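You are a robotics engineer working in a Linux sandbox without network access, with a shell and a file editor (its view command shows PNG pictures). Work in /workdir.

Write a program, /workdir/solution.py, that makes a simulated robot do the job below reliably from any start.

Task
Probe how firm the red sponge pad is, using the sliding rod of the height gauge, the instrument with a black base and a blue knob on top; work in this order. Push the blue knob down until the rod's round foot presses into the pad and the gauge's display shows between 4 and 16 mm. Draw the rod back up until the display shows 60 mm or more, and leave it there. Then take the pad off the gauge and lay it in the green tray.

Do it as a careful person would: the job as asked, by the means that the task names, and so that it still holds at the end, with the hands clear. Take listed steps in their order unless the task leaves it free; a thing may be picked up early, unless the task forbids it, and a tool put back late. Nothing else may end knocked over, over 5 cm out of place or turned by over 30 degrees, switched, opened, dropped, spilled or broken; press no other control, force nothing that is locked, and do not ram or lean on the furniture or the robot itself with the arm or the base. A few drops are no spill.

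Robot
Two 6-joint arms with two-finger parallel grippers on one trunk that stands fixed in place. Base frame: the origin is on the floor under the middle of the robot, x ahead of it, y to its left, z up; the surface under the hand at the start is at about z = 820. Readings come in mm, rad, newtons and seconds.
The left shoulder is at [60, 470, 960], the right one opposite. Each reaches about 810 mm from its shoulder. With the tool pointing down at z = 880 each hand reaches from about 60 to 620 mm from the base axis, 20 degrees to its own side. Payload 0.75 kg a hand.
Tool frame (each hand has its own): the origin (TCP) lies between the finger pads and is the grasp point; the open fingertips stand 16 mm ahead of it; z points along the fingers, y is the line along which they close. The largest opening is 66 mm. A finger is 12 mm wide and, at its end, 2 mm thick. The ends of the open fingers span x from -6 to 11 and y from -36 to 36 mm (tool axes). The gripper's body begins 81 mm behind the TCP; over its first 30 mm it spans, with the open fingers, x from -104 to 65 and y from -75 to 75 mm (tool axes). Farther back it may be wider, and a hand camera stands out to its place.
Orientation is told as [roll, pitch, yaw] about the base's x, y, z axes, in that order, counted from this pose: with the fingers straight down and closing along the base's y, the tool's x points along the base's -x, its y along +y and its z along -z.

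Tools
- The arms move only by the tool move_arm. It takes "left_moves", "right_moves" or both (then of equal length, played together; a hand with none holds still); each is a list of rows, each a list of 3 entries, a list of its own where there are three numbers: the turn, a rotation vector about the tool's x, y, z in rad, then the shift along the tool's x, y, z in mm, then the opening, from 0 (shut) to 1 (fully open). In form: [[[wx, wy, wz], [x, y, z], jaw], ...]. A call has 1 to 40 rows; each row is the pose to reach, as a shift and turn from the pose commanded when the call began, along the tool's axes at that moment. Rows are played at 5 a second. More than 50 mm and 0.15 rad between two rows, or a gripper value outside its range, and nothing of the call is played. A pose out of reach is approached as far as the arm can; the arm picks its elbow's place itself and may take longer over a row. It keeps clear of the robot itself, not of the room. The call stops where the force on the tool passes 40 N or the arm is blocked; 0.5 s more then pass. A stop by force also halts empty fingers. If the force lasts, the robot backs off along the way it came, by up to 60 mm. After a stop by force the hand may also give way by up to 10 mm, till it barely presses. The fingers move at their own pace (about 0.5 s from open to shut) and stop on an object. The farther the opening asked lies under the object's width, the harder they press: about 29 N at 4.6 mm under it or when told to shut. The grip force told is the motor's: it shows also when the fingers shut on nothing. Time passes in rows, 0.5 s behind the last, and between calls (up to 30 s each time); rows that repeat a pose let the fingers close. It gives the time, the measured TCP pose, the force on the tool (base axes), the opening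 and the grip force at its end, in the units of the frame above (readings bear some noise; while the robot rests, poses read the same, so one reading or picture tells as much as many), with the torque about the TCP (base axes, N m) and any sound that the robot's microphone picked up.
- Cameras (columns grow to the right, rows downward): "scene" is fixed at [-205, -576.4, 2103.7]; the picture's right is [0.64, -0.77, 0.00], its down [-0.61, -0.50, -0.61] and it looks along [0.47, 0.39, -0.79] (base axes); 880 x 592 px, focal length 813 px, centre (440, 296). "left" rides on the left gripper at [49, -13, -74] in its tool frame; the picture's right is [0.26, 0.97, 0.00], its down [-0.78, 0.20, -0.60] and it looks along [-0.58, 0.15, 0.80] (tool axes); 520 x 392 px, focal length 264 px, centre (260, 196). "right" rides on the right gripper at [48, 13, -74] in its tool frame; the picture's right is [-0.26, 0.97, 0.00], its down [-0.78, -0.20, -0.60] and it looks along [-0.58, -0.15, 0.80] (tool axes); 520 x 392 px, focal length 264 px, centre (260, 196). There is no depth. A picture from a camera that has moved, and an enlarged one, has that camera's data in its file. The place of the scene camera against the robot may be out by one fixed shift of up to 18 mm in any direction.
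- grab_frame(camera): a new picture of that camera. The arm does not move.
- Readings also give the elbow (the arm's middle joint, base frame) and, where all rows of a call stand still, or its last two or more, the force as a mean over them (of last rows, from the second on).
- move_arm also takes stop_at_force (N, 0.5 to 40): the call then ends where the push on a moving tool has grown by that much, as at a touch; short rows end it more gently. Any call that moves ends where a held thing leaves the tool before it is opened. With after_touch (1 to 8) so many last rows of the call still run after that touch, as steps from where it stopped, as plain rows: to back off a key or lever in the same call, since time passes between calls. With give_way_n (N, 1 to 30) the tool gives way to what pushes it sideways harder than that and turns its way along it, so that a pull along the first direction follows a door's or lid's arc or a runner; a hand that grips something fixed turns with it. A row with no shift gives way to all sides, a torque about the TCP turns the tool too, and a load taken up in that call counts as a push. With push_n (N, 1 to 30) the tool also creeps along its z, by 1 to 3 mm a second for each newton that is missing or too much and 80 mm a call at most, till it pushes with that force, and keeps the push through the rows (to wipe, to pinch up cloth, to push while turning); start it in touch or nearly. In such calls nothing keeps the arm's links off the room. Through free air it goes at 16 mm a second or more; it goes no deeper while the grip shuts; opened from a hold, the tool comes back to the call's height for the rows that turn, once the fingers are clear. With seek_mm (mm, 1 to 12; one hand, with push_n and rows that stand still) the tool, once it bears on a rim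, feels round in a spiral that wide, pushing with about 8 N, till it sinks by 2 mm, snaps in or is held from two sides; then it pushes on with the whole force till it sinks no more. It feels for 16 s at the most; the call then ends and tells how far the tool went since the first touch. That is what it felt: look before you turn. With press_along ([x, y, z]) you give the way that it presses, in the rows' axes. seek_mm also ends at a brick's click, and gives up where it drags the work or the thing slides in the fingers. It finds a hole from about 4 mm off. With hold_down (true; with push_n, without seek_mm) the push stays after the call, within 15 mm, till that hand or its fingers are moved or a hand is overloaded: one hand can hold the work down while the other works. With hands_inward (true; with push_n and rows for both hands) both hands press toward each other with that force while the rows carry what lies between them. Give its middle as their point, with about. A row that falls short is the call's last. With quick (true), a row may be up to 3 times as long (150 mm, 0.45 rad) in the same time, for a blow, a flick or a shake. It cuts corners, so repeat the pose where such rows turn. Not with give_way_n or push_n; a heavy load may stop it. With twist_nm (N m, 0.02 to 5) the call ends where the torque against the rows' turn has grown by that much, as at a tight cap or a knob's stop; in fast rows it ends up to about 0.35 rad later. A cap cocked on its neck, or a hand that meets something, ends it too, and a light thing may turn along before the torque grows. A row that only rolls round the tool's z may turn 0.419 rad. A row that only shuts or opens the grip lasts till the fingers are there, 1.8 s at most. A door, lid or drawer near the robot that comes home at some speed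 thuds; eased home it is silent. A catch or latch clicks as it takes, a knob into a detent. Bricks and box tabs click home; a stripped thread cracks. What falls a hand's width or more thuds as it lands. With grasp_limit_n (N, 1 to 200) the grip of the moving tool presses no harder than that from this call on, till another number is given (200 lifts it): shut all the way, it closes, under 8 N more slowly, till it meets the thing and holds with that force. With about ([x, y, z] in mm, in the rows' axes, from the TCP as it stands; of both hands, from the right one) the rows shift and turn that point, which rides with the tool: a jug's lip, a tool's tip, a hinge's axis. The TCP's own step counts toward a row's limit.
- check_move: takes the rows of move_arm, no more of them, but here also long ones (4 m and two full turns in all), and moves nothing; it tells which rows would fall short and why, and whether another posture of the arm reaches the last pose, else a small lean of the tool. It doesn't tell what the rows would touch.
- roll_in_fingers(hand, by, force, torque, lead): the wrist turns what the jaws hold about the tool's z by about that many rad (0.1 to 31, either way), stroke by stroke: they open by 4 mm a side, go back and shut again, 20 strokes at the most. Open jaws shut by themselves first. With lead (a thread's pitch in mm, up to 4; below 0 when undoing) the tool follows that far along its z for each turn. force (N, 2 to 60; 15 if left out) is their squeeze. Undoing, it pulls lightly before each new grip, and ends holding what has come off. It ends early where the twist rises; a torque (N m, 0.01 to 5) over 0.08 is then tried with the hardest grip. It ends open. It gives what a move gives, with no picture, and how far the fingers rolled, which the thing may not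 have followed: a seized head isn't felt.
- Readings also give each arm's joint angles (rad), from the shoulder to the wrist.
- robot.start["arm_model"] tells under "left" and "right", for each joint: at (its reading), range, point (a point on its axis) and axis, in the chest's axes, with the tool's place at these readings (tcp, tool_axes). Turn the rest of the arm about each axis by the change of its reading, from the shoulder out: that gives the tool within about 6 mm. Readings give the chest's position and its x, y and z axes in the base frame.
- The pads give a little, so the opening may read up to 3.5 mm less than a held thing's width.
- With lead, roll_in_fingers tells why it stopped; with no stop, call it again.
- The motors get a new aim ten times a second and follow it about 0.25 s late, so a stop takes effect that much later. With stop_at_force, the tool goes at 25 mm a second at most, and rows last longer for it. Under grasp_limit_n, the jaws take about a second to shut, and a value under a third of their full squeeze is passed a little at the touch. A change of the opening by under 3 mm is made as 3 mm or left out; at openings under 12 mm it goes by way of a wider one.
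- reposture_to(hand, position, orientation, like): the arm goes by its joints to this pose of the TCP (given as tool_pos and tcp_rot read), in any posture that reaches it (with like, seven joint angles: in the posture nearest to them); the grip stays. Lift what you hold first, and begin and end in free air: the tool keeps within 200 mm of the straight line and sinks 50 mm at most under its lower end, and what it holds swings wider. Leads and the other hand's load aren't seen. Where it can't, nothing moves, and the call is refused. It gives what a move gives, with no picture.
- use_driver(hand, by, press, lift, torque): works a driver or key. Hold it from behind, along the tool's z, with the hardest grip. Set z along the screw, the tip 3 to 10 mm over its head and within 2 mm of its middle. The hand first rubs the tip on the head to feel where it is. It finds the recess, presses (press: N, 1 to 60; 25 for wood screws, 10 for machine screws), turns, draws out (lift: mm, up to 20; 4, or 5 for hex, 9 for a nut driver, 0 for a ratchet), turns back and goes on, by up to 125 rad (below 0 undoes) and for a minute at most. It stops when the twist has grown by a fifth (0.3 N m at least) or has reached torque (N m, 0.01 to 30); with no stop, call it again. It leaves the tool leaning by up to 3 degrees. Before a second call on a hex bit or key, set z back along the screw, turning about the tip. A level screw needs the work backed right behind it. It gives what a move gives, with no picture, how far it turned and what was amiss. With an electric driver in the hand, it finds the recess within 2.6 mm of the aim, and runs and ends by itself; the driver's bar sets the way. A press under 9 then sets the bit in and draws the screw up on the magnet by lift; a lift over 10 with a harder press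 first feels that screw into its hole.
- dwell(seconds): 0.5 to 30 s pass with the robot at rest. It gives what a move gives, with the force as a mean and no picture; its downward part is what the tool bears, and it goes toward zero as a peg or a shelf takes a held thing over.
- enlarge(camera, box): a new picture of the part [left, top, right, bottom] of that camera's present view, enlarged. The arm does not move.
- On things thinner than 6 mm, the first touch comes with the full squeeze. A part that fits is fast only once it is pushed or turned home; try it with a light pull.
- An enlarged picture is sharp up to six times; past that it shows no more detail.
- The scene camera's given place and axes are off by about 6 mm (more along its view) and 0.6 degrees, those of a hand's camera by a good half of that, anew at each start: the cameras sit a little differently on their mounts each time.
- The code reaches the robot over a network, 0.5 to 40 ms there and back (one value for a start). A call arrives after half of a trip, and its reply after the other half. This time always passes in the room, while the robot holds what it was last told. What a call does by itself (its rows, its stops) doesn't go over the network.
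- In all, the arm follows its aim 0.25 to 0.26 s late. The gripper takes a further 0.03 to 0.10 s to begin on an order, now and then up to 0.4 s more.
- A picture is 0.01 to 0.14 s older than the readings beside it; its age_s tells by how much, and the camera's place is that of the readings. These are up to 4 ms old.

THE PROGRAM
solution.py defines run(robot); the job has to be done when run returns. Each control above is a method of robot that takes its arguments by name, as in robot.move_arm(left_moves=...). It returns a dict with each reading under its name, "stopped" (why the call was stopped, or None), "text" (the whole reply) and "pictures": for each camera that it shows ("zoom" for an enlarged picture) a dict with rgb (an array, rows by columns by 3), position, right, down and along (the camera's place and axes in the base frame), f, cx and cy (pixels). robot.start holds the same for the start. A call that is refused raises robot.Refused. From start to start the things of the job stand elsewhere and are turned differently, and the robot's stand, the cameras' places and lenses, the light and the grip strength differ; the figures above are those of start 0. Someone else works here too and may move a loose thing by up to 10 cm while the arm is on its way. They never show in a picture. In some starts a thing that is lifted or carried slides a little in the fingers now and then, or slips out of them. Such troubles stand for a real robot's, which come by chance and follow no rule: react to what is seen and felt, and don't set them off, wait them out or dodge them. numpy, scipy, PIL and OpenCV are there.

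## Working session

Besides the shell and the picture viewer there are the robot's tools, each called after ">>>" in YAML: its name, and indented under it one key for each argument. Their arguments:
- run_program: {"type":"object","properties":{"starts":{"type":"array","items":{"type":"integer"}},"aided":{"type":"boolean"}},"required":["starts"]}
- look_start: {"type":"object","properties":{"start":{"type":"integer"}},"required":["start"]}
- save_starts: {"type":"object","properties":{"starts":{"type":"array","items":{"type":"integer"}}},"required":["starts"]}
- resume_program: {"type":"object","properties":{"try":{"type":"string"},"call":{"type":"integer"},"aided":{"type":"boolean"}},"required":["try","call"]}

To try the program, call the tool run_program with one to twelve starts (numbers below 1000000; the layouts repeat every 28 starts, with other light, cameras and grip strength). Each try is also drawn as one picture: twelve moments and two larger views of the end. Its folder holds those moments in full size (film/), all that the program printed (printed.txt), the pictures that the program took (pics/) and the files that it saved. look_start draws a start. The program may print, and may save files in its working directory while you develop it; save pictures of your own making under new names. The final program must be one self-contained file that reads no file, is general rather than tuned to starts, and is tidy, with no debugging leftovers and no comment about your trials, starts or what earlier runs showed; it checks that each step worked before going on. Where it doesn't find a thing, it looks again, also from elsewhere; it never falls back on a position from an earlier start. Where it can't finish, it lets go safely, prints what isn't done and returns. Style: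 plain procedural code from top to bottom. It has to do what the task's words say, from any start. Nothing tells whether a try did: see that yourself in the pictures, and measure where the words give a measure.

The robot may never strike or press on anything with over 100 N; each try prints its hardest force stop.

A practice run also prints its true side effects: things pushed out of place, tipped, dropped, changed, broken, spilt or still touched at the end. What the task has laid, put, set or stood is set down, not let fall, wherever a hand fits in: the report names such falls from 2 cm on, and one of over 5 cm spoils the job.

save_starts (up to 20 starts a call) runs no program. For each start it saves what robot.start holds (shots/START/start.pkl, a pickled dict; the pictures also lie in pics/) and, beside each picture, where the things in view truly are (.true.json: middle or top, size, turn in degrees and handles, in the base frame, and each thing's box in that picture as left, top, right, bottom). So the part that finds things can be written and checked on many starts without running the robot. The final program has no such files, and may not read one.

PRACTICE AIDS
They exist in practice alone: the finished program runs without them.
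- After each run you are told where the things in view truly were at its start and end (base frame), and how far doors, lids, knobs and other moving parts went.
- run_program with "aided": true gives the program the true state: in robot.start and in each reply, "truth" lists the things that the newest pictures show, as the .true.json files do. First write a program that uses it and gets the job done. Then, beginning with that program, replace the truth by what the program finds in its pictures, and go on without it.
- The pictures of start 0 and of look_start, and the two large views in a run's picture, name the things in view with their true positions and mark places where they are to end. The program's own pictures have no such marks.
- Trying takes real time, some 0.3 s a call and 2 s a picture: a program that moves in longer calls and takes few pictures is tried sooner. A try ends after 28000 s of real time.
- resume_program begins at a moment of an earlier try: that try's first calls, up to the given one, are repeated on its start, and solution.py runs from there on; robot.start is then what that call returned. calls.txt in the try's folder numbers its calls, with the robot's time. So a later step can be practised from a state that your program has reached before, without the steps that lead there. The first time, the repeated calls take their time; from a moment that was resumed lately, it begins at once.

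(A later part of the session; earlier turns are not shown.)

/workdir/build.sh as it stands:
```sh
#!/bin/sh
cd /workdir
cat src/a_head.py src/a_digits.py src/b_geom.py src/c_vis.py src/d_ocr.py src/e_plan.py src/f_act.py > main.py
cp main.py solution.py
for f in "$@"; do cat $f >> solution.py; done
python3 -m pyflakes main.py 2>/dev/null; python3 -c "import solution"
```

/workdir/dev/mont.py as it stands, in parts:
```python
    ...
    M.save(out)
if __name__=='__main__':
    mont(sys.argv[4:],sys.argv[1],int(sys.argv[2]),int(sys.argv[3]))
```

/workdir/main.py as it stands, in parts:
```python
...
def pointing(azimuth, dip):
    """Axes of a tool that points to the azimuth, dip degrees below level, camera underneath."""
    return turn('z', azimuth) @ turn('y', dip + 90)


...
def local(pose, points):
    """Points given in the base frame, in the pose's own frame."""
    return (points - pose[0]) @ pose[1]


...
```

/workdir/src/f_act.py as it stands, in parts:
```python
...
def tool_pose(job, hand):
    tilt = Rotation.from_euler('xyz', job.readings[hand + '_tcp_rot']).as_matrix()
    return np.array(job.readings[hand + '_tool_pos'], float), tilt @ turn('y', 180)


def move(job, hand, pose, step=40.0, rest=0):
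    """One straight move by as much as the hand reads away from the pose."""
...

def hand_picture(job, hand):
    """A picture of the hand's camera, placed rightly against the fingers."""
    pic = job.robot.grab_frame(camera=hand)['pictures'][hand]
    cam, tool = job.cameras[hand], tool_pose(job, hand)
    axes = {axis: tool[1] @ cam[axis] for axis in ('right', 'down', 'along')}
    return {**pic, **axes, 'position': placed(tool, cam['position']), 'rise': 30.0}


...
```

View /tmp/m.png

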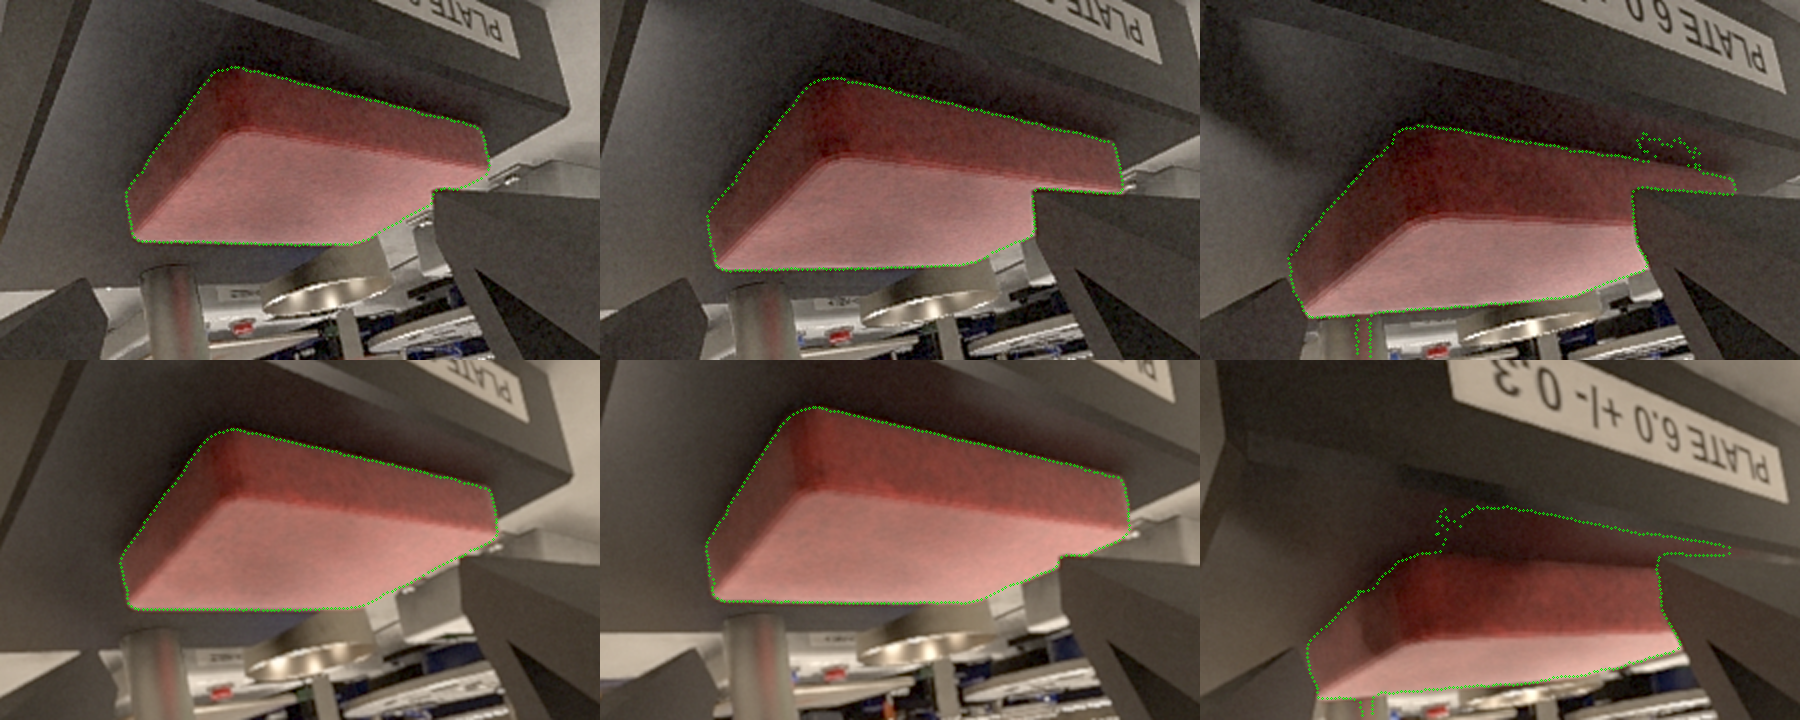

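>>> run_program:
  starts: [1,21,7]
  aided: true

```text
start 1: the program ran to its end; ended at 72 s after 70 calls; force stops 0; side effects: none; picture: runs/010_start1/film.png
truly, at the start (base frame, mm): gauge plunger middle [533.0, -210.0, 1026.0], slid to 1.3 (shut 0.0, open 70.0); scouring pad middle [513.0, -210.0, 868.0]; green tray top [357.0, 209.0, 823.0], turned -8.0 degrees; green tray middle [357.0, 209.0, 840.0], turned -8.0 degrees
truly, at the end (base frame, mm): gauge plunger middle [533.0, -210.0, 1025.0], slid to 2.7 (shut 0.0, open 70.0); scouring pad middle [320.0, 221.0, 832.0]; green tray top [356.0, 207.0, 823.0], turned -7.0 degrees; green tray middle [356.0, 207.0, 840.0], turned -7.0 degrees; steel flange middle [637.0, 325.0, 891.0], turned -90.0 degrees
truly, parts that move: gauge plunger slides from 0 (shut) to 70 (open) mm: 1.3 at the start, 1.3 to 56.9 on the way, 2.7 at the end; round table index button slides from 0 (shut) to 4 (open) mm: -0 at the start, -0 to -0 on the way, -0 at the end; round table power switch turns from 0 (shut) to 90 (open) degrees: 0 at the start, 0 to 0 on the way, 0 at the end; upper bench drawer slides from 0 (shut) to 360 (open) mm: 0 at the start, 0 to 0 on the way, 0 at the end
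Rod pressed down: the display shows 13.1 mm.
Rod drawn up: the display shows 67.3 mm.
The pad lies in the tray.
Rod drawn up: the display shows 67.3 mm.
Done.

start 21: the program ran to its end; ended at 182 s after 188 calls; force stops 1, the hardest at 40 N; side effects: none; picture: runs/010_start21/film.png
truly, at the start (base frame, mm): gauge plunger middle [583.0, -210.0, 1026.0], slid to 1.3 (shut 0.0, open 70.0); scouring pad middle [563.0, -210.0, 868.0]; green tray top [418.0, 220.0, 823.0], turned 34.0 degrees; green tray middle [418.0, 220.0, 840.0], turned 34.0 degrees
truly, at the end (base frame, mm): gauge plunger middle [583.0, -210.0, 1026.0], slid to 1.6 (shut 0.0, open 70.0); scouring pad middle [373.0, 180.0, 832.0]; green tray top [418.0, 212.0, 823.0], turned 34.0 degrees; green tray middle [418.0, 212.0, 840.0], turned 34.0 degrees
truly, parts that move: gauge plunger slides from 0 (shut) to 70 (open) mm: 1.3 at the start, 1.3 to 57.8 on the way, 1.6 at the end; round table index button slides from 0 (shut) to 4 (open) mm: -0 at the start, -0 to -0 on the way, -0 at the end; round table power switch turns from 0 (shut) to 90 (open) degrees: 0 at the start, 0 to 0 on the way, 0 at the end; upper bench drawer slides from 0 (shut) to 360 (open) mm: 0 at the start, 0 to 0 on the way, 0 at the end; scale power button slides from 0 (shut) to 4 (open) mm: -0 at the start, -0 to -0 on the way, -0 at the end; scale tare button slides from 0 (shut) to 4 (open) mm: -0 at the start, -0 to -0 on the way, -0 at the end; small round table turns from 0 (shut) to 360 (open) degrees: -0 at the start, -0 to -0 on the way, -0 at the end
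Rod pressed down: the display shows 12.2 mm.
Rod drawn up: the display shows 68.4 mm.
Trying to lay the pad in the tray: the left arm was stopped: stopped in row 2 (left hand): the held thing left the tool; the commanded pose is now the measured one.
Trying to lay the pad in the tray: the pad is not in the fingers.
Trying to lay the pad in the tray: the left arm was stopped: stopped in row 1 (left hand): the force on the tool passed its limit at 40 N (the readings are from after the stop); the commanded pose is now the measured one.
Trying to lay the pad in the tray: the left arm was stopped: stopped in row 4 (left hand): the held thing left the tool; the commanded pose is now the measured one.
Trying to lay the pad in the tray: the left arm was stopped: stopped in row 3 (left hand): the held thing left the tool; the commanded pose is now the measured one.
Not done: lay the pad in the tray; see that the rod is still up.

start 7: the program ran to its end; ended at 69 s after 68 calls; force stops 0; side effects: none; picture: runs/010_start7/film.png
truly, at the start (base frame, mm): gauge plunger middle [533.0, -260.0, 1026.0], slid to 1.3 (shut 0.0, open 70.0); scouring pad middle [513.0, -260.0, 868.0]; green tray top [368.0, 33.0, 823.0], turned -14.0 degrees; height gauge middle [560.0, -260.0, 960.0], turned -90.0 degrees
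truly, at the end (base frame, mm): gauge plunger middle [533.0, -260.0, 1024.0], slid to 3.7 (shut 0.0, open 70.0); scouring pad middle [332.0, 32.0, 832.0]; green tray top [364.0, 27.0, 823.0], turned -14.0 degrees; height gauge middle [560.0, -260.0, 960.0], turned -90.0 degrees
truly, parts that move: gauge plunger slides from 0 (shut) to 70 (open) mm: 1.3 at the start, 1.3 to 56.7 on the way, 3.7 at the end; round table index button slides from 0 (shut) to 4 (open) mm: -0 at the start, -0 to -0 on the way, -0 at the end; round table power switch turns from 0 (shut) to 90 (open) degrees: 0 at the start, 0 to 0 on the way, 0 at the end
Rod pressed down: the display shows 13.3 mm.
Rod drawn up: the display shows 66.3 mm.
The pad lies in the tray.
Rod drawn up: the display shows 66.3 mm.
Done.
```

```bash
cd /workdir; sed -n '/Rod drawn/,$p' runs/010_start7/trace.txt | cut -c1-210 | sed 's/np.float64//g; s/array//g'
```

```text
Rod drawn up: the display shows 66.3 mm.
 [34] t=29.3 r to [ 300.7 -470.6 1158.1] err [-2.7 -4.3  1.4] [ 0.7 -1.  -0. ] F [-7.8, 0.5, -11.6] w 65.8 0.1  
 [35] t=33.1 l to [ 300.1  469.6 1157.8] err [ 1.5  0.4 -6.4] [-1.1 -0.4 -0.2] F [-11.3, -0.5, -13.6] w 66.1 0.1  
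 [36]   gauge (([ 529., -270.,  820.]), (-0.3))
 [36]   find green (([362.8,  21.6, 840. ]), (165.9)) 1.0
 [36]   find red (([ 514.9, -281.4,  848. ]), (89.7)) 0.79
 [36]   find red (([ 509.3, -273.4,  868. ]), (90.3)) 0.78
   pinch ('right', (([-30.4,  14.4,  -2. ]), (-45.0), 40))
 [37] t=35.9 r to [ 423.2 -356.6 1006.4] err [-0.4  4.5  5. ] [-0.2 -0.2  0.6] F [1.7, -0.7, 6.9] w 65.8 0.1  
 [38] t=36.8 r to [ 444.8 -334.8  950.7] err [ 2.5 -3.4 -1.4] [ 0.2 -0.4 -0.1] F [3.8, -1.3, 5.6] w 65.8 0.2  
 [39]   pad [ 510.2 -265.8  863.9] [  0.8 -12.4  -4.1] [ 0.1  1.7 89. ] [1.0, 1.0, 1.0, 1.0, 1.0, 1.0] TRUE [513.0, -260.0, 868.0] [867.0, 869.0, 869.0, 869.0]
 [40] t=38.1 r to [ 465.8 -323.3  924.7] err [-6.1  0.1 -5.5] [-0.3  1.1  0.1] F [-12.2, -4.1, 1.9] w 65.8 0.0  
 [41]   pad [ 510.2 -265.1  864.2] [-0.   0.8  0.3] [ 0.1  1.9 88.8] [1.0] TRUE [513.0, -260.0, 868.0] [867.0, 869.0, 869.0, 869.0]
 [42] t=39.1 r to [ 476.7 -312.2  904. ] err [-0.4 -0.1  1.3] [ 0.4  0.  -0.3] F [-11.4, -4.8, 2.7] w 65.8 0.1  
 [43]   pad [ 508.7 -264.2  863.9] [-1.5  0.9 -0.3] [ 0.5  2.  88.9] [0.95] TRUE [513.0, -260.0, 868.0] [867.0, 869.0, 869.0, 869.0]
 [44] t=40.1 r to [ 483.6 -303.6  886. ] err [ 0.8 -1.2  1.3] [-0.2  0.1 -0.2] F [-12.2, -3.6, 2.7] w 65.8 0.0  
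 [45] t=40.8 r to [ 486.3 -301.1  876.6] err [ 0.3 -1.   0.4] [-0.3  0.1 -0.1] F [-11.8, -4.5, 4.5] w 65.8 0.0  
 [46] t=42.6 r to [ 486.6 -302.1  877. ] err [1.1 0.7 0.1] [ 0.  -0.4 -0. ] F [-6.4, -0.2, 4.9] w 47.6 0.2  
 [47] t=44.3 r to [ 487.7 -301.4  877.1] err [-0.4  0.7  0. ] [-0.1  0.   0.5] F [-10.5, -0.7, 3.6] w 32.2 1.9  
 [48]   hold right offset [-0.6  9.2 -4.1] TRUE [515.0, -260.0, 870.0] [867.0, 870.0, 867.0, 869.0]
 [49] t=45.3 r to [ 473.1 -316.3  903.2] err [  2.7   2.9 -10.1] [-0.2  0.8 -0.2] F [12.8, 3.6, -6.7] w 31.9 1.8  
 [50] t=46.0 r to [ 473.1 -316.3  903.2] err [ 0.5 -0.6  0. ] [ 0.1 -0.  -0. ] F [13.2, 4.1, -6.3] w 31.6 0.9  
 [51]   hold right offset [-0.6  9.2 -4.1] TRUE [500.0, -274.0, 883.0] [888.0, 873.0, 886.0, 891.0]
 [52] t=47.6 r to [ 366.9 -297.8  903.2] err [ 0.7 -0.9  4. ] [ 0.2 -0.4 -0.1] F [12.0, 0.6, -4.0] w 31.6 1.2  
 [53]   hold right offset [-0.6  9.2 -4.1] TRUE [394.0, -257.0, 885.0] [890.0, 869.0, 887.0, 897.0]
 [54]   find green (([362.8,  21.6, 840. ]), (165.9)) 1.0
   spot [333.7  28.9 831. ] yaw 123 dip 60 room [31.3] gap 17 strain 1.6
 [55] t=50.9 r to [335.7  -5.3 903.2] err [-3.7 -2.6  2.4] [-0.4 -0.7 -0.5] F [-8.0, -11.1, 3.4] w 31.6 1.2  
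 [56]   hold right offset [-0.6  9.2 -4.1] TRUE [329.0, 36.0, 881.0] [886.0, 864.0, 882.0, 895.0]
 [57]   find green (([362.8,  21.7, 840. ]), (165.9)) 0.61
 [58] t=52.4 r to [336.7  -0.3 862.9] err [1.8 1.5 1. ] [0.1 0.2 0.6] F [-8.4, -12.6, 0.6] w 31.6 0.8  
 [59] t=53.2 r to [336.7  -0.3 842.9] err [3.  2.2 7.2] [ 0.2 -0.5  0. ] F [3.4, 3.4, 6.1] w 31.6 0.9  
 [60] t=53.9 r to [336.7  -0.3 842.9] err [1.3 1.  2.2] [ 0.7 -0.5 -0.3] F [4.6, 2.9, 8.1] w 31.6 1.2  
 [61] t=56.3 r to [338.    0.7 845.1] err [-0.6 -0.7 -0.3] [-0.3  0.1  0.2] F [-4.8, -6.3, -0.2] w 65.5 0.0  
 [62] t=57.4 r to [334.2 -14.9 880.7] err [ -5.2  -1.7 -25. ] [-1.6  1.8  0.3] F [8.6, 13.0, -5.6] w 65.5 0.0  
 [63] t=58.5 r to [320.4 -56.3 924.6] err [0.3 2.2 2. ] [ 0.3 -0.1  0. ] F [8.8, 12.8, -3.4] w 65.5 0.1  
 [64] t=61.5 r to [ 300.7 -470.6 1158.1] err [-8.2 -4.3  3.5] [ 1.7 -0.8 -0.1] F [-9.2, 1.4, -11.2] w 65.5 0.1  
 [65]   gauge (([ 529., -270.,  820.]), (-0.3))
 [65]   find green (([359.1,  15.4, 840. ]), (165.4)) 1.0
 [65]   find red (([325.2,  23. , 848. ]), (137.5)) 1.0
 [65]   find red (([327.4,  20.6, 831. ]), (137.5)) 1.0
The pad lies in the tray.
 [66] t=65.6 l to [ 338.9 -122.9 1074.4] err [-3.8  5.7 -9.3] [1.3 0.7 0.2] F [-7.5, 24.8, -6.4] w 66.1 0.0  
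 [67]   display 66.3
Rod drawn up: the display shows 66.3 mm.
 [68] t=69.3 l to [ 300.1  469.6 1157.8] err [ 4.5 -5.4 -5.8] [-1.4 -0.1 -0.3] F [-7.5, 0.8, -12.7] w 66.1 0.1  
Done.
```

View /workdir/runs/010_start7/film.png

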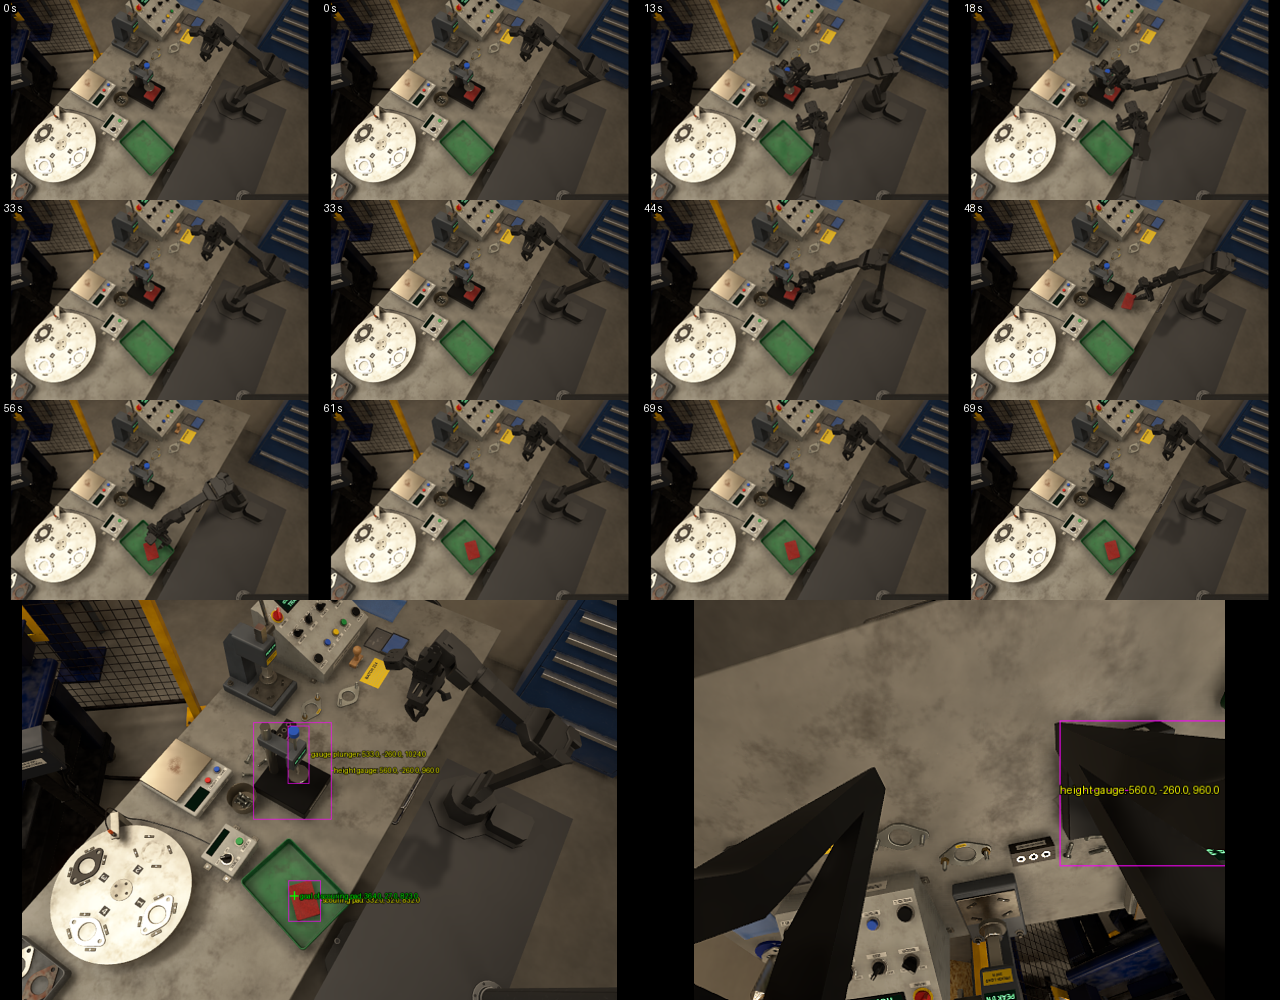

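```bash
cd /workdir; sed -n '/Rod drawn/,$p' runs/010_start21/trace.txt | sed 's/np.float64//g; s/array//g' | grep -v 'gauge\|find green' | cut -c1-175 | head -105
```

```text
Rod drawn up: the display shows 68.4 mm.
 [36] t=30.6 r to [ 300.6 -469.7 1158.4] err [ 2.8 -5.9  3.4] [ 1.3 -1.1 -0.3] F [5.8, 0.8, 3.2] w 66.0 0.1  
 [37] t=33.9 l to [ 300.8  470.2 1157.9] err [ 2.7 -0.3 -5.7] [-1.3  0.1 -0.4] F [-4.5, -0.4, -9.1] w 66.0 0.1  
 [38]   find red (([ 585.3, -207.4,  848. ]), (-90.8)) 0.95
 [38]   find red (([ 571.3, -213.8,  868. ]), (-91.2)) 0.94
   pinch ('right', (([ 30.4, -14.4,  -2. ]), (135.0), 40))
 [39] t=37.1 r to [ 481.5 -319.1 1006.4] err [-6.3  1.3  6. ] [-0.5 -0.3  0.7] F [1.3, -0.7, 5.9] w 66.0 0.1  
 [40] t=38.0 r to [ 503.6 -297.9  950.7] err [-0.9  1.8 -1.1] [ 0.3 -0.1 -0.3] F [-5.1, -2.9, 4.2] w 66.0 0.0  
 [41]   pad [ 564.6 -206.6  868.5] [-5.7 11.5  0.5] [ -0.3   1.  -89.4] [1.0, 1.0, 1.0, 1.0, 1.0, 1.0] TRUE [563.0, -210.0, 868.0] [867.0, 869.0, 869.0, 869.0]
 [42] t=39.2 r to [ 522.  -267.1  926.7] err [-1.2 -0.4 -3.3] [ 0.1  0.5 -0.2] F [-12.1, -4.3, 2.5] w 66.0 0.1  
 [43]   pad [ 565.8 -207.8  871.2] [ 1.2 -1.2  2.7] [ -0.    1.  -89.2] [1.0] TRUE [563.0, -210.0, 868.0] [867.0, 869.0, 869.0, 869.0]
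 [44] t=40.2 r to [ 533.9 -257.3  908.5] err [-0.5 -0.6 -1. ] [-0.3  0.3  0.1] F [-12.1, -4.5, 4.5] w 66.0 0.0  
 [45]   pad [ 566.3 -208.3  870.8] [ 0.5 -0.6 -0.4] [  0.    0.9 -89.2] [0.9] TRUE [563.0, -210.0, 868.0] [867.0, 869.0, 869.0, 869.0]
 [46] t=41.1 r to [ 542.4 -249.4  890.6] err [-0.   0.8  0.9] [ 0.3 -0.2  0.2] F [-10.7, -5.1, 3.8] w 66.0 0.0  
 [47] t=41.8 r to [ 545.1 -246.6  881.4] err [ 0.7 -0.5 -0. ] [-0.2 -0.1 -0.2] F [-11.2, -4.1, 4.1] w 66.0 0.0  
 [48] t=43.5 r to [ 545.8 -247.1  881.4] err [0.8 0.9 1. ] [ 0.1 -0.3 -0. ] F [-8.3, -4.3, 5.6] w 47.6 1.4  
 [49] t=45.2 r to [ 546.6 -246.2  882.4] err [0.5 0.1 0.1] [-0.1 -0.1  0.1] F [-9.7, -1.8, 4.8] w 33.4 3.0  
 [50]   hold right offset [-5.1  5.4  2.8] TRUE [563.0, -209.0, 869.0] [868.0, 869.0, 865.0, 863.0]
 [51] t=46.2 r to [ 529.3 -259.5  910.1] err [  0.6   2.7 -14.9] [-0.1  1.5  0.2] F [14.0, 4.0, -6.8] w 33.2 2.2  
 [52] t=46.9 r to [ 529.3 -259.5  910.1] err [-0.8 -0.2  0.5] [-0.3  0.   0.1] F [14.5, 3.9, -5.9] w 33.2 1.4  
 [53]   hold right offset [-5.1  5.4  2.8] TRUE [549.0, -222.0, 891.0] [884.0, 888.0, 890.0, 895.0]
 [54] t=48.4 r to [ 424.2 -242.4  910.1] err [ 1.5 -3.6 -0.2] [-0.3 -0.6 -0.3] F [12.5, 4.6, -5.6] w 33.2 1.8  
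 [55]   hold right offset [-5.1  5.4  2.8] TRUE [445.0, -209.0, 888.0] [882.0, 886.0, 888.0, 894.0]
   spot none
   spot [442.2 -55.4 828. ] yaw -94 dip 40 room [37.] gap 79 strain 0.1
 [57] t=50.2 r to [413.1 -86.3 910.1] err [  2.8 -59.9   9.7] [ 0.5 -0.5  1.5] F [-8.2, -8.4, 3.0] w 33.2 1.5  
 [58] t=51.1 r to [413.1 -86.3 910.1] err [  3.  -54.6   9.1] [ 0.8 -0.4  1.4] F [-3.4, -14.5, 1.9] w 33.2 1.6  
 [59] t=51.9 r to [413.1 -86.3 910.1] err [  4.  -47.8   7.9] [ 0.9 -0.3  1.8] F [-1.1, -16.2, 2.5] w 33.2 1.3  
 [60] t=52.6 r to [413.1 -86.3 910.1] err [  4.5 -44.2   7.9] [ 0.6 -0.1  2. ] F [-2.6, -16.6, 2.7] w 33.2 1.6  
 [61]   hold right offset [-5.1  5.4  2.8] TRUE [435.0, -93.0, 896.0] [889.0, 895.0, 895.0, 900.0]
 [63] t=53.4 r to [413.1 -86.3 864.1] err [  5.6 -39.4  43.5] [0.4 0.1 2.5] F [-1.4, -13.8, 4.7] w 33.2 2.0  
 [64] t=54.1 r to [413.1 -86.3 864.1] err [  5.2 -36.2  40.2] [0.5 0.2 2.8] F [6.5, -21.1, 6.6] w 33.2 1.9  
 [65] t=55.1 r to [413.1 -86.3 864.1] err [  6.7 -31.3  34.3] [0.4 0.2 3. ] F [5.3, -18.0, 7.7] w 33.2 1.7  
 [66] t=55.8 r to [413.1 -86.3 864.1] err [  7.3 -30.8  30.9] [0.2 0.5 3.2] F [1.4, -17.0, 6.3] w 33.2 2.2  
 [67] t=56.5 r to [413.1 -86.3 844.1] err [  7.8 -27.1  42.6] [0.3 0.4 3.3] F [6.6, -20.9, 8.6] w 33.2 1.0  
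 [68] t=57.2 r to [413.1 -86.3 844.1] err [  9.  -23.2  35.6] [0.2 0.5 3.6] F [6.4, -20.4, 7.0] w 33.2 1.5  
 [69] t=57.9 r to [413.1 -86.3 844.1] err [  9.2 -22.   33.1] [0.3 0.4 3.7] F [0.3, -15.9, 6.1] w 33.2 2.0  
 [70] t=58.6 r to [413.1 -86.3 844.1] err [  8.8 -20.9  29.6] [0.1 0.5 3.8] F [3.5, -18.9, 7.1] w 33.2 2.0  
 [71] t=60.1 r to [ 421.9 -107.2  873.7] err [0.7 0.8 0.6] [ 0.3 -0.3 -0. ] F [-1.2, -9.3, 4.6] w 66.0 0.0  
 [72] t=61.2 r to [ 406.5 -122.9  903.6] err [  2.4   2.7 -14.2] [-0.6  0.6 -0. ] F [15.5, 5.0, -7.4] w 66.0 0.0  
 [73] t=62.7 r to [ 366.  -164.1  940.7] err [-0.3  0.5  5.4] [-0.1 -0.4 -0.5] F [9.9, 10.1, -5.4] w 66.0 0.0  
 [74] t=63.4 r to [ 300.6 -469.7 1158.4] err [  60.6  283.5 -196.8] [ 17.1 -44.6  40.6] F [9.1, 9.2, -4.3] w 66.0 0.1  
 [75]   find red (([432.5, -79.9, 848. ]), (-77.7)) 0.43
 [75]   find red (([443., -73., 828.]), (-82.5)) 0.47
   pinch ('left', (([-30.4, -14.4,  -2. ]), (45.0), 50))
 [76] t=67.8 l to [357.2   7.  982.8] err [-3.9  9.1 -9.7] [1.1 0.4 0.4] F [-5.6, 11.6, -0.3] w 66.0 0.0  
 [77] t=68.8 l to [377.6  -8.6 922.2] err [-2.3 -4.8  0.9] [ 0.4 -0.1 -0.3] F [-6.8, 12.1, 2.7] w 66.0 0.1  
 [78]   pad [431.1 -80.1 832.7] [-11.9  -7.1   4.7] [ -0.7  -2.1 -88. ] [0.83, 0.83, 0.83, 0.83, 0.83, 0.83] TRUE [433.0, -72.0, 828.0] [827.0, 829.0, 829.0, 829.0]
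 [79] t=70.1 l to [391.6 -25.6 896.7] err [ 1.7 -1.4  1.8] [-0.1  0.  -0.4] F [-8.4, 13.0, 2.5] w 66.0 0.1  
 [80]   pad [432.7 -78.9 833.2] [1.6 1.2 0.5] [ -0.6  -2.4 -88.1] [0.94] TRUE [433.0, -72.0, 828.0] [827.0, 829.0, 829.0, 829.0]
 [81] t=71.1 l to [402.4 -33.6 873.8] err [-0.7 -0.5  0.5] [ 0.2 -0.1  0. ] F [-8.4, 12.7, 3.2] w 66.0 0.1  
 [82]   pad [431.5 -77.2 833.3] [-1.1  1.7  0.1] [ -0.8  -1.9 -87.8] [0.87] TRUE [433.0, -72.0, 828.0] [827.0, 829.0, 829.0, 829.0]
 [83] t=72.0 l to [408.1 -39.2 855.1] err [ 0.6 -0.7  0.3] [-0.3 -0.3 -0.1] F [-8.2, 13.4, 4.8] w 66.0 0.0  
 [84] t=72.7 l to [410.4 -41.5 845.3] err [ 0.5 -1.5  2.4] [-0.3  0.  -0.1] F [-9.1, 14.0, 6.4] w 66.0 0.0  
 [85] t=73.4 l to [410.4 -41.5 845.3] err [ 2.3 -1.3  1.7] [-0.4 -0.2  0.3] F [-5.7, 10.2, 4.9] w 66.0 0.0  
 [86] t=74.1 l to [410.4 -41.5 845.3] err [ 0.6 -1.1  0.4] [ 0.1  0.  -0.3] F [-4.5, 6.3, 3.4] w 66.0 0.1  
 [87] t=75.8 l to [411.  -42.6 845.7] err [ 0.3  0.  -0.1] [-0.1 -0.1  0.1] F [-1.7, 0.8, 5.9] w 48.8 1.8  
 [88] t=77.7 l to [411.3 -42.6 845.6] err [ 0.9  0.4 -0.1] [-0.   0.1 -0. ] F [-1.6, -1.8, 0.2] w 32.8 2.8 stopped in row 2 (left hand): the held thing left the tool; the comm
   !! move the left arm was stopped: stopped in row 2 (left hand): the held thing left the tool; the commanded pose is now the measured one
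Trying to lay the pad in the tray: the left arm was stopped: stopped in row 2 (left hand): the held thing left the tool; the commanded pose is now the measured one.
 [89] t=78.8 r to [ 344.5 -203.6  982.2] err [ 1.9  2.3 -2.7] [-0.3  0.4 -0.2] F [8.8, 9.1, -3.3] w 66.0 0.2  
 [90] t=79.9 r to [ 303.8 -240.4 1034.8] err [ 0.4 -0.7 -0.2] [-0.  -0.6 -0.4] F [9.3, 7.0, 1.8] w 66.0 0.0  
 [91] t=80.6 r to [ 300.6 -469.7 1158.4] err [  -0.1  208.  -118.9] [ 13.3 -40.9  38.6] F [1.2, 2.8, -9.3] w 66.0 0.1  
 [92] t=82.1 l to [412.3 -42.3 845.9] err [0.1 0.1 0.1] [ 0.2 -0.3 -0. ] F [1.1, 1.7, 0.3] w 65.6 0.0  
 [93] t=83.2 l to [398.5 -28.3 878.7] err [  1.9  -0.2 -12.4] [0.7 0.5 0.3] F [9.5, -15.0, -7.0] w 65.6 0.0  
 [94] t=84.3 l to [363.4   8.4 926.8] err [0.4 1.8 2.3] [-0.2 -0.2 -0.1] F [8.7, -13.6, -3.9] w 65.6 0.0  
 [95] t=87.5 l to [ 300.8  470.2 1157.9] err [-3.4  6.7  2.1] [-2.2 -0.7 -0.3] F [-8.3, -1.3, -10.6] w 65.6 0.2  
 [96] t=88.5 r to [ 300.6 -469.7 1158.4] err [   1.   179.4 -104.7] [  9.8 -36.8  34.7] F [2.1, 3.6, -8.0] w 66.0 0.0  
 [97]   find red (([435.3, -84.4, 848. ]), (-83.6)) 0.69
 [97]   find red (([445.9, -76.9, 828. ]), (-83.4)) 1.0
   pinch ('left', (([-30.4, -14.4,  -2. ]), (45.0), 50))
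 [98] t=92.8 l to [350.    0.3 988.2] err [-0.8  4.7 -8.1] [1.3 0.5 0.3] F [-5.8, 13.9, -0.9] w 65.6 0.0  
 [99] t=93.7 l to [370.1 -15.7 927.5] err [-3.6 -1.2  1.2] [ 0.3 -0.3 -0.5] F [-7.2, 13.1, 2.1] w 65.6 0.0  
 [100]   pad [437.5 -83.3 828.4] [ 3.  -2.3 -5. ] [ -0.5  -2.3 -83.1] [0.95, 0.95, 0.95, 0.96, 0.96, 0.95] TRUE [438.0, -75.0, 828.0] [827.0, 829.0, 829.0, 829.0]
 [101] t=95.1 l to [393.2 -32.4 892.1] err [ 2.5 -1.6  1. ] [-0.3  0.1  0.1] F [-9.3, 14.3, 2.2] w 65.6 0.0  
 [102]   pad [436.9 -81.2 832.5] [-0.6  2.1  4.1] [ -0.9  -2.2 -82.9] [0.96] TRUE [438.0, -75.0, 828.0] [827.0, 829.0, 829.0, 829.0]
 [103] t=96.0 l to [402.7 -39.  873.4] err [0.1 0.3 0.7] [-0.1 -0.2  0.1] F [-7.6, 14.5, 2.1] w 65.6 0.0  
 [104]   pad [435.1 -80.  833.1] [-1.8  1.3  0.6] [ -1.1  -1.8 -82.7] [0.85] TRUE [438.0, -75.0, 828.0] [827.0, 829.0, 829.0, 829.0]
 [105] t=97.0 l to [408.4 -44.3 855.1] err [-0.2 -1.1 -1.2] [-0.2  0.2 -0.1] F [-9.4, 15.0, 3.4] w 65.6 0.0  
 [106] t=97.8 l to [410.9 -46.4 845.3] err [1.  0.1 1.3] [ 0.1 -0.  -0.1] F [-8.3, 12.8, 4.8] w 65.6 0.0  
 [107] t=99.8 l to [411.9 -46.3 846.6] err [ 1.5 -1.   1.1] [-0.4 -0.2  0.3] F [-6.2, 11.5, 4.7] w 48.4 1.0  
 [108] t=101.5 l to [413.4 -47.3 847.7] err [ 1.  -0.2  0.7] [ 0.1 -0.1 -0.1] F [-8.7, 15.4, 4.4] w 32.0 3.2  
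 [109]   hold left offset [-10.7  -3.    5.1] TRUE [440.0, -74.0, 831.0] [831.0, 827.0, 823.0, 834.0]
 [110] t=102.6 l to [411.1 -46.5 914. ] err [  1.6   3.3 -28.2] [1.8 1.3 0.4] F [-0.2, 1.4, -8.7] w 31.6 1.1  
 [111] t=103.6 l to [411.1 -46.5 914. ] err [-1.7 -0.3 -0.5] [0.4 0.3 0.1] F [0.4, 1.7, -8.6] w 31.6 0.5  
 [112]   hold left offset [-10.7  -3.    5.1] TRUE [437.0, -76.0, 880.0] [871.0, 888.0, 882.0, 876.0]
   spot [399.6 204.4 831. ] yaw -109 dip 65 room [32.9] gap 21 strain 3.8
 [114] t=107.3 l to [381.9 242.  914. ] err [ 0.1 -3.4  9.7] [-2.2 -0.6 -0.4] F [12.4, -6.8, -2.9] w 34.2 0.0  
 [115] t=108.0 l to [381.9 242.  914. ] err [ 1.3 -0.2  6.8] [-0.8 -0.9 -0. ] F [4.1, 0.7, 2.5] w 34.2 0.0  
 [116]   hold None offset None TRUE [383.0, 192.0, 832.0] [833.0, 833.0, 833.0, 831.0]
   !! check_hold the pad is not in the fingers
Trying to lay the pad in the tray: the pad is not in the fingers.
 [117] t=108.9 r to [ 286.8 -300.4 1082.1] err [ 1.4 -1.1 -5.1] [-0.4  0.5 -0.2] F [3.2, 0.7, -7.1] w 66.0 0.0  
 [118] t=109.8 r to [ 247.4 -328.3 1140.4] err [-0.9  0.9  0.8] [ 0.2 -0.3  0.3] F [3.4, -0.8, -6.7] w 66.0 0.1  
 [119] t=110.7 r to [ 300.6 -469.7 1158.4] err [-49.9 120.3  -9.2] [  7.3 -33.1  30.2] F [-6.5, -2.9, -11.9] w 66.0 0.0  
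 [120] t=112.2 l to [382.7 242.  920.1] err [-0.1  0.  -0.1] [0. 0. 0.] F [-3.7, 1.1, 0.4] w 66.0 0.1  
 [121] t=113.4 l to [373.9 259.6 942.7] err [ 0.8 -1.7 -6.4] [ 0.2  0.8 -0.1] F [11.6, -5.9, -3.0] w 66.0 0.1  
 [122] t=114.3 l to [351.5 304.9 996.8] err [-3.6 -1.6 -2.8] [-0.2  0.6 -0. ] F [0.0, -1.3, -8.6] w 66.0 0.0  
 [123] t=116.9 l to [ 300.8  470.2 1157.9] err [-4.7 -0.3  7.1] [-0.2 -1.4 -0.2] F [-9.6, -0.8, -11.6] w 66.0 0.0  
 [124] t=117.8 r to [ 300.6 -469.7 1158.4] err [-43.2 101.5  -7.3] [  4.  -28.6  25.5] F [-7.1, -2.3, -11.1] w 66.0 0.0  
 [125]   find red (([383.5, 185.3, 848. ]), (68.2)) 0.78
 [125]   find red (([392. , 195.1, 831. ]), (68.5)) 0.79
   pinch ('left', (([30.4, 14.4, -2. ]), (-135.0), 60))
 [126] t=121.0 l to [ 353.   285.4 1004.1] err [4.  3.4 4.1] [ 0.7 -0.3  0.5] F [1.0, 1.4, 7.1] w 66.0 0.0  
 [127] t=121.9 l to [361.  267.1 939.4] err [ 1.5 -0.5  0.9] [-0.2 -0.1 -0.3] F [2.2, 1.6, 6.0] w 66.0 0.2  
```

```bash
cd /workdir; cat > dev/x1.py <<'EOF'

np.set_printoptions(suppress=True, precision=2, linewidth=220)
def run(robot):
    job = SimpleNamespace(robot=robot, readings=dict(robot.dwell(seconds=0.5)), jaw={'right': .5, 'left': 1})
    print(job.readings['right_joint angles'], job.readings['right_elbow'], job.readings['right_tcp_rot'])
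    t = tool_pose(job, 'right')
    goal = np.array([413.1, -86.3, 910.1]), pointing(41, 40)
    shift, spin = local(t, goal[0]), Rotation.from_matrix(t[1].T @ goal[1]).as_rotvec()
    rows = [[(spin * k / 7).tolist(), (shift * k / 7).tolist(), .5] for k in range(1, 8)]
    r = robot.check_move(right_moves=rows); print({k: v for k, v in r.items() if k != 'truth'})
    for k in range(2):
        move(job, 'right', goal, 25)
        print({k: v for k, v in job.readings.items() if k != 'truth' and not k.startswith('left')})
EOF
./build.sh dev/x1.py; python3 - <<'EOF'
import pickle
d=pickle.load(open('/workdir/shots/0/start.pkl','rb'))
print(d['arm_model']['right'])
EOF
```

```text
{'at': [-0.0007, -0.33545, 0.0, 1.58458, 0.00105, 1.90101, 0.00209], 'range': [[-3.05433, 3.05433], [-1.81514, 1.22173], [0.0, 0.0], [0.03491, 3.10669], [-3.05433, 3.05433], [-1.8326, 2.19911], [-3.05433, 3.05433]], 'point': [[60.0, -470.0, -48.0], [60.0, -470.0, 0.0], [60.0, -470.0, 0.0], [17.5, -470.0, 302.9], [207.2, -470.1, 366.1], [302.1, -470.2, 397.7], [301.2, -470.1, 293.0]], 'axis': [[0.0, 0.0, 1.0], [0.0007, 1.0, 0.0], [0.0, 0.0, 0.0], [0.0007, 1.0, 0.0], [0.9487, -0.0007, 0.3162], [0.0004, 1.0, 0.0009], [-0.0086, 0.0009, -1.0]], 'slides': [False, False, False, False, False, False, False], 'tcp': [300.4, -470.0, 198.0], 'tool_axes': [[-1.0, 0.0032, 0.0078], [0.0032, 1.0, 0.0009], [-0.0078, 0.0009, -1.0]]}
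```

>>> resume_program:
  try: "010_start21"
  call: 56
  aided: true

```text
start 21: the program ran to its end; ended at 52 s after 4 calls; force stops 0; side effects: scourer is still touched; picture: runs/011_start21/film.png
truly, at the start (base frame, mm): gauge plunger middle [583.0, -210.0, 1026.0], slid to 1.3 (shut 0.0, open 70.0); scouring pad middle [563.0, -210.0, 868.0]; green tray top [418.0, 220.0, 823.0], turned 34.0 degrees; green tray middle [418.0, 220.0, 840.0], turned 34.0 degrees
truly, at the end (base frame, mm): gauge plunger middle [583.0, -210.0, 1026.0], slid to 1.6 (shut 0.0, open 70.0); scouring pad middle [433.0, -103.0, 896.0]; green tray top [418.0, 220.0, 823.0], turned 34.0 degrees; height gauge middle [610.0, -210.0, 960.0], turned -90.0 degrees; round table index button middle [631.0, 41.0, 865.0], slid to -0.0 (shut 0.0, open 4.0); stud middle [699.0, -89.0, 841.0], turned 88.0 degrees; stud middle [711.0, -75.0, 840.0], turned -87.0 degrees; steel cup middle [710.0, -80.0, 845.0], turned -90.0 degrees; stud middle [717.0, -80.0, 831.0], turned 175.0 degrees; round table power switch middle [631.0, 102.0, 872.0], turned to 0.0 degrees (shut 0.0, open 90.0); stud middle [732.0, -80.0, 831.0], turned -5.0 degrees; stud middle [741.0, -228.0, 827.0], turned -25.0 degrees; green tray middle [418.0, 220.0, 840.0], turned 34.0 degrees; stud middle [790.0, -218.0, 827.0], turned -170.0 degrees; stud middle [768.0, -279.0, 827.0], turned 65.0 degrees; hole gauge middle [740.0, -360.0, 835.0], turned -90.0 degrees
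truly, parts that move: gauge plunger slides from 0 (shut) to 70 (open) mm: 1.3 at the start, 1.3 to 57.8 on the way, 1.6 at the end; round table index button slides from 0 (shut) to 4 (open) mm: -0 at the start, -0 to -0 on the way, -0 at the end; round table power switch turns from 0 (shut) to 90 (open) degrees: 0 at the start, 0 to 0 on the way, 0 at the end; upper bench drawer slides from 0 (shut) to 360 (open) mm: 0 at the start, 0 to 0 on the way, 0 at the end
, 959.9]\nchest axes: [[1.0, 0.0, 0.0], [0.0, 1.0, 0.0], [0.0, 0.0, 1.0]]", 'time': 51.1, 'right_tool_pos': [415.8, -146.7, 918.6], 'right_tcp_rot': [0.009, -0.885, 0.737], 'right_wrist_force': [-7.5, -9.4, 1.5], 'right_mean force': [12.11, 3.02, -4.85], 'right_torque': [-0.05, 0.05, -0.01], 'right_grip_width': 33.2, 'right_grasp_force': 1.6, 'right_joint angles': [0.733, 0.154, 0.0, 2.157, 2.936, 0.054, -2.937], 'right_elbow': [138.1, -400.1, 1247.1], 'chest position': [-0.1, -0.3, 959.9], 'chest axes': [[1.0, 0.0, 0.0], [0.0, 1.0, 0.0], [0.0, 0.0, 1.0]], 'pictures': {}, 'right hand out of reach, approached as far as the arm can': 'row 5 (row 5: joint 4, 6 at its end (1 is at the shoulder); short by 14.0 mm and 0.017 rad)', "right joints allow a turn about the tool's z of": [6.109, -0.175]}
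{'stopped': None, 'text': "time: 51.9\nleft_tool_pos: [303.5, 471.9, 1154.8]\nleft_tcp_rot: [-0.023, 0.005, 0.002]\nleft_wrist_force: [-0.6, 0.2, -1.8]\nleft_torque: [-0.04, -0.15, 0.06]\nleft_grip_width: 66.0\nleft_grasp_force: 0.1\nleft_joint angles: [-0.026, -0.332, 0.0, 1.592, 0.023, 1.887, -0.019]\nleft_elbow: [18.9, 469.2, 1263.0]\nright_tool_pos: [416.2, -141.8, 918.2]\nright_tcp_rot: [0.01, -0.887, 0.738]\nright_wrist_force: [-2.2, -15.2, 3.0]\nright_torque: [-0.54, -0.82, 0.99]\nright_grip_width: 33.2\nright_grasp_force: 1.5\nright_joint angles: [0.742, 0.164, 0.0, 2.145, 2.972, 0.054, -2.972]\nright_elbow: [139.0, -397.1, 1246.1]\nright hand out of reach, approached as far as the arm can: row 1 (row 1: joint 4, 6 at its end (1 is at the shoulder); short by 16.0 mm and 0.017 rad)\nright joints allow a turn about the tool's z of: [6.109, -0.349]\nchest position: [-0.1, -0.3, 959.9]\nchest axes: [[1.0, 0.0, 0.0], [0.0, 1.0, 0.0], [0.0, 0.0, 1.0]]", 'time': 51.9, 'right_tool_pos': [416.2, -141.8, 918.2], 'right_tcp_rot': [0.01, -0.887, 0.738], 'right_wrist_force': [-2.2, -15.2, 3.0], 'right_mean force': [12.11, 3.02, -4.85], 'right_torque': [-0.54, -0.82, 0.99], 'right_grip_width': 33.2, 'right_grasp_force': 1.5, 'right_joint angles': [0.742, 0.164, 0.0, 2.145, 2.972, 0.054, -2.972], 'right_elbow': [139.0, -397.1, 1246.1], 'chest position': [-0.1, -0.3, 959.9], 'chest axes': [[1.0, 0.0, 0.0], [0.0, 1.0, 0.0], [0.0, 0.0, 1.0]], 'pictures': {}, 'right hand out of reach, approached as far as the arm can': 'row 1 (row 1: joint 4, 6 at its end (1 is at the shoulder); short by 16.0 mm and 0.017 rad)', "right joints allow a turn about the tool's z of": [6.109, -0.349]}
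```

```bash
cd /workdir; cat > dev/pics.py <<'EOF'
import pickle,sys,numpy as np,cv2
def tiles(run,ns):
    L=pickle.load(open(f'/workdir/runs/{run}/log.pkl','rb'))
    out=[]
    for name,n,a,k,r,t in L:
        if name=='hand_picture' and n in ns:
            im=np.ascontiguousarray(np.uint8(255*(r['rgb'][::-1,::-1]/255.)**.7))
            cv2.putText(im,f'{run} {n}',(4,14),0,.5,(255,255,0)); out.append(im)
    return out
if __name__=='__main__':
    T=[]
    for spec in sys.argv[2:]:
        run,ns=spec.split(':'); T+=tiles(run,eval('['+ns+']'))
    c=int(sys.argv[1])
    while len(T)%c: T.append(0*T[0])
    M=np.vstack([np.hstack(T[i:i+c]) for i in range(0,len(T),c)])
    s=min(1,1900/M.shape[1]); cv2.imwrite('/tmp/m.png',cv2.resize(M[...,::-1],None,fx=s,fy=s,interpolation=cv2.INTER_AREA))
EOF
python3 dev/pics.py 4 010_start7:48,51,53,56 010_start21:50,53,109,112;  sed -n '/Rod drawn/,$p' runs/010_start1/trace.txt | sed 's/np.float64//g; s/array//g' | grep -v 'gauge\|find green' | cut -c1-175 | sed -n 12,34p
```

```text
 [42] t=40.3 r to [ 484.2 -258.6  909.1] err [ 0.3 -1.8 -0.9] [-0.   0.4 -0.2] F [-11.8, -6.3, 2.4] w 66.0 0.1  
 [43]   pad [ 517.1 -210.3  872. ] [ 0.6 -0.9  0.3] [-0.5 -0.6 90.4] [0.87] TRUE [513.0, -210.0, 868.0] [867.0, 869.0, 869.0, 869.0]
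 [44] t=41.3 r to [ 492.8 -251.1  891.8] err [-0.6 -0.3  1.5] [ 0.2 -0.4 -0.1] F [-11.7, -5.8, 4.4] w 66.0 0.0  
 [45] t=42.0 r to [ 495.5 -248.3  882.7] err [-0.3  0.4  0. ] [-0.  -0.1 -0.1] F [-11.8, -6.4, 4.2] w 66.0 0.0  
 [46] t=43.8 r to [ 495.2 -247.9  882.7] err [ 0.8  0.9 -0.1] [-0.2  0.2 -0. ] F [-11.4, -6.0, 2.7] w 47.7 0.6  
 [47] t=45.5 r to [ 496.  -247.   882.6] err [1.  0.9 1.5] [ 0.2 -0.4  0.2] F [-9.4, -0.8, 4.1] w 33.4 2.5  
 [48]   hold right offset [ 5.5 -3.1  4. ] TRUE [513.0, -208.0, 870.0] [870.0, 869.0, 867.0, 863.0]
 [49] t=46.5 r to [ 481.4 -262.3  911.3] err [  1.4   2.  -12.3] [-0.1  0.8  0. ] F [13.0, 5.5, -5.7] w 33.4 2.1  
 [50] t=47.2 r to [ 481.4 -262.3  911.3] err [ 0.4 -1.6  0.4] [-0.4  0.1  0.1] F [11.9, 4.8, -6.8] w 33.2 1.4  
 [51]   hold right offset [ 5.5 -3.1  4. ] TRUE [501.0, -225.0, 889.0] [895.0, 881.0, 888.0, 890.0]
 [52] t=48.8 r to [ 376.4 -243.7  911.3] err [ 3.6 -0.8  4.1] [-0.1 -0.3 -0.2] F [12.2, 3.6, -4.7] w 33.2 1.6  
 [53]   hold right offset [ 5.5 -3.1  4. ] TRUE [398.0, -206.0, 893.0] [898.0, 885.0, 891.0, 893.0]
   spot [317.4 217.6 831. ] yaw 122 dip 55 room [29.9] gap 10 strain 6.0
 [55] t=53.1 r to [324.3 171.  911.3] err [-5.6 -4.2  2.4] [-0.2 -0.6 -0.1] F [-10.9, -22.0, -0.9] w 33.2 1.9  
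 [56]   hold right offset [ 5.5 -3.1  4. ] TRUE [315.0, 216.0, 893.0] [899.0, 886.0, 891.0, 892.0]
 [58] t=54.3 r to [325.1 174.7 870.5] err [1.6 2.2 0. ] [ 0.3 -0.2  0.1] F [-12.7, -29.5, -0.5] w 33.2 1.9  
 [59] t=55.0 r to [325.1 174.7 850.5] err [1.2 2.8 6.4] [ 0.4 -0.2 -0.1] F [3.5, 8.3, 6.5] w 33.2 1.8  
 [60] t=55.7 r to [325.1 174.7 850.5] err [-0.2 -0.5 -5.1] [-0.2  0.2 -0.1] F [8.8, 18.6, 4.7] w 33.4 1.9  
 [61] t=56.5 r to [325.1 174.7 850.5] err [-0.7 -1.6 -5.7] [-0.6  0.3 -0.1] F [-8.7, -19.7, -0.9] w 33.4 2.7  
 [62] t=57.2 r to [325.1 174.7 850.5] err [-0.9 -0.4 -3.1] [-0.5  0.   0.4] F [1.6, 5.2, 0.4] w 33.4 1.9  
 [63] t=59.2 r to [324.2 174.3 847.4] err [-0.4 -0.9 -1.7] [-0.3  0.2  0. ] F [-8.8, -21.3, -1.8] w 66.0 0.0  
 [64] t=60.4 r to [320.1 157.  880.5] err [ -0.2   1.1 -13.9] [-0.8  0.3  0.2] F [14.1, 31.3, -1.3] w 66.0 0.1  
 [65] t=61.3 r to [309.9 114.2 932.8] err [2.9 0.9 5.9] [ 0.7 -0.3 -0.1] F [10.3, 22.3, -0.8] w 66.0 0.2  
```

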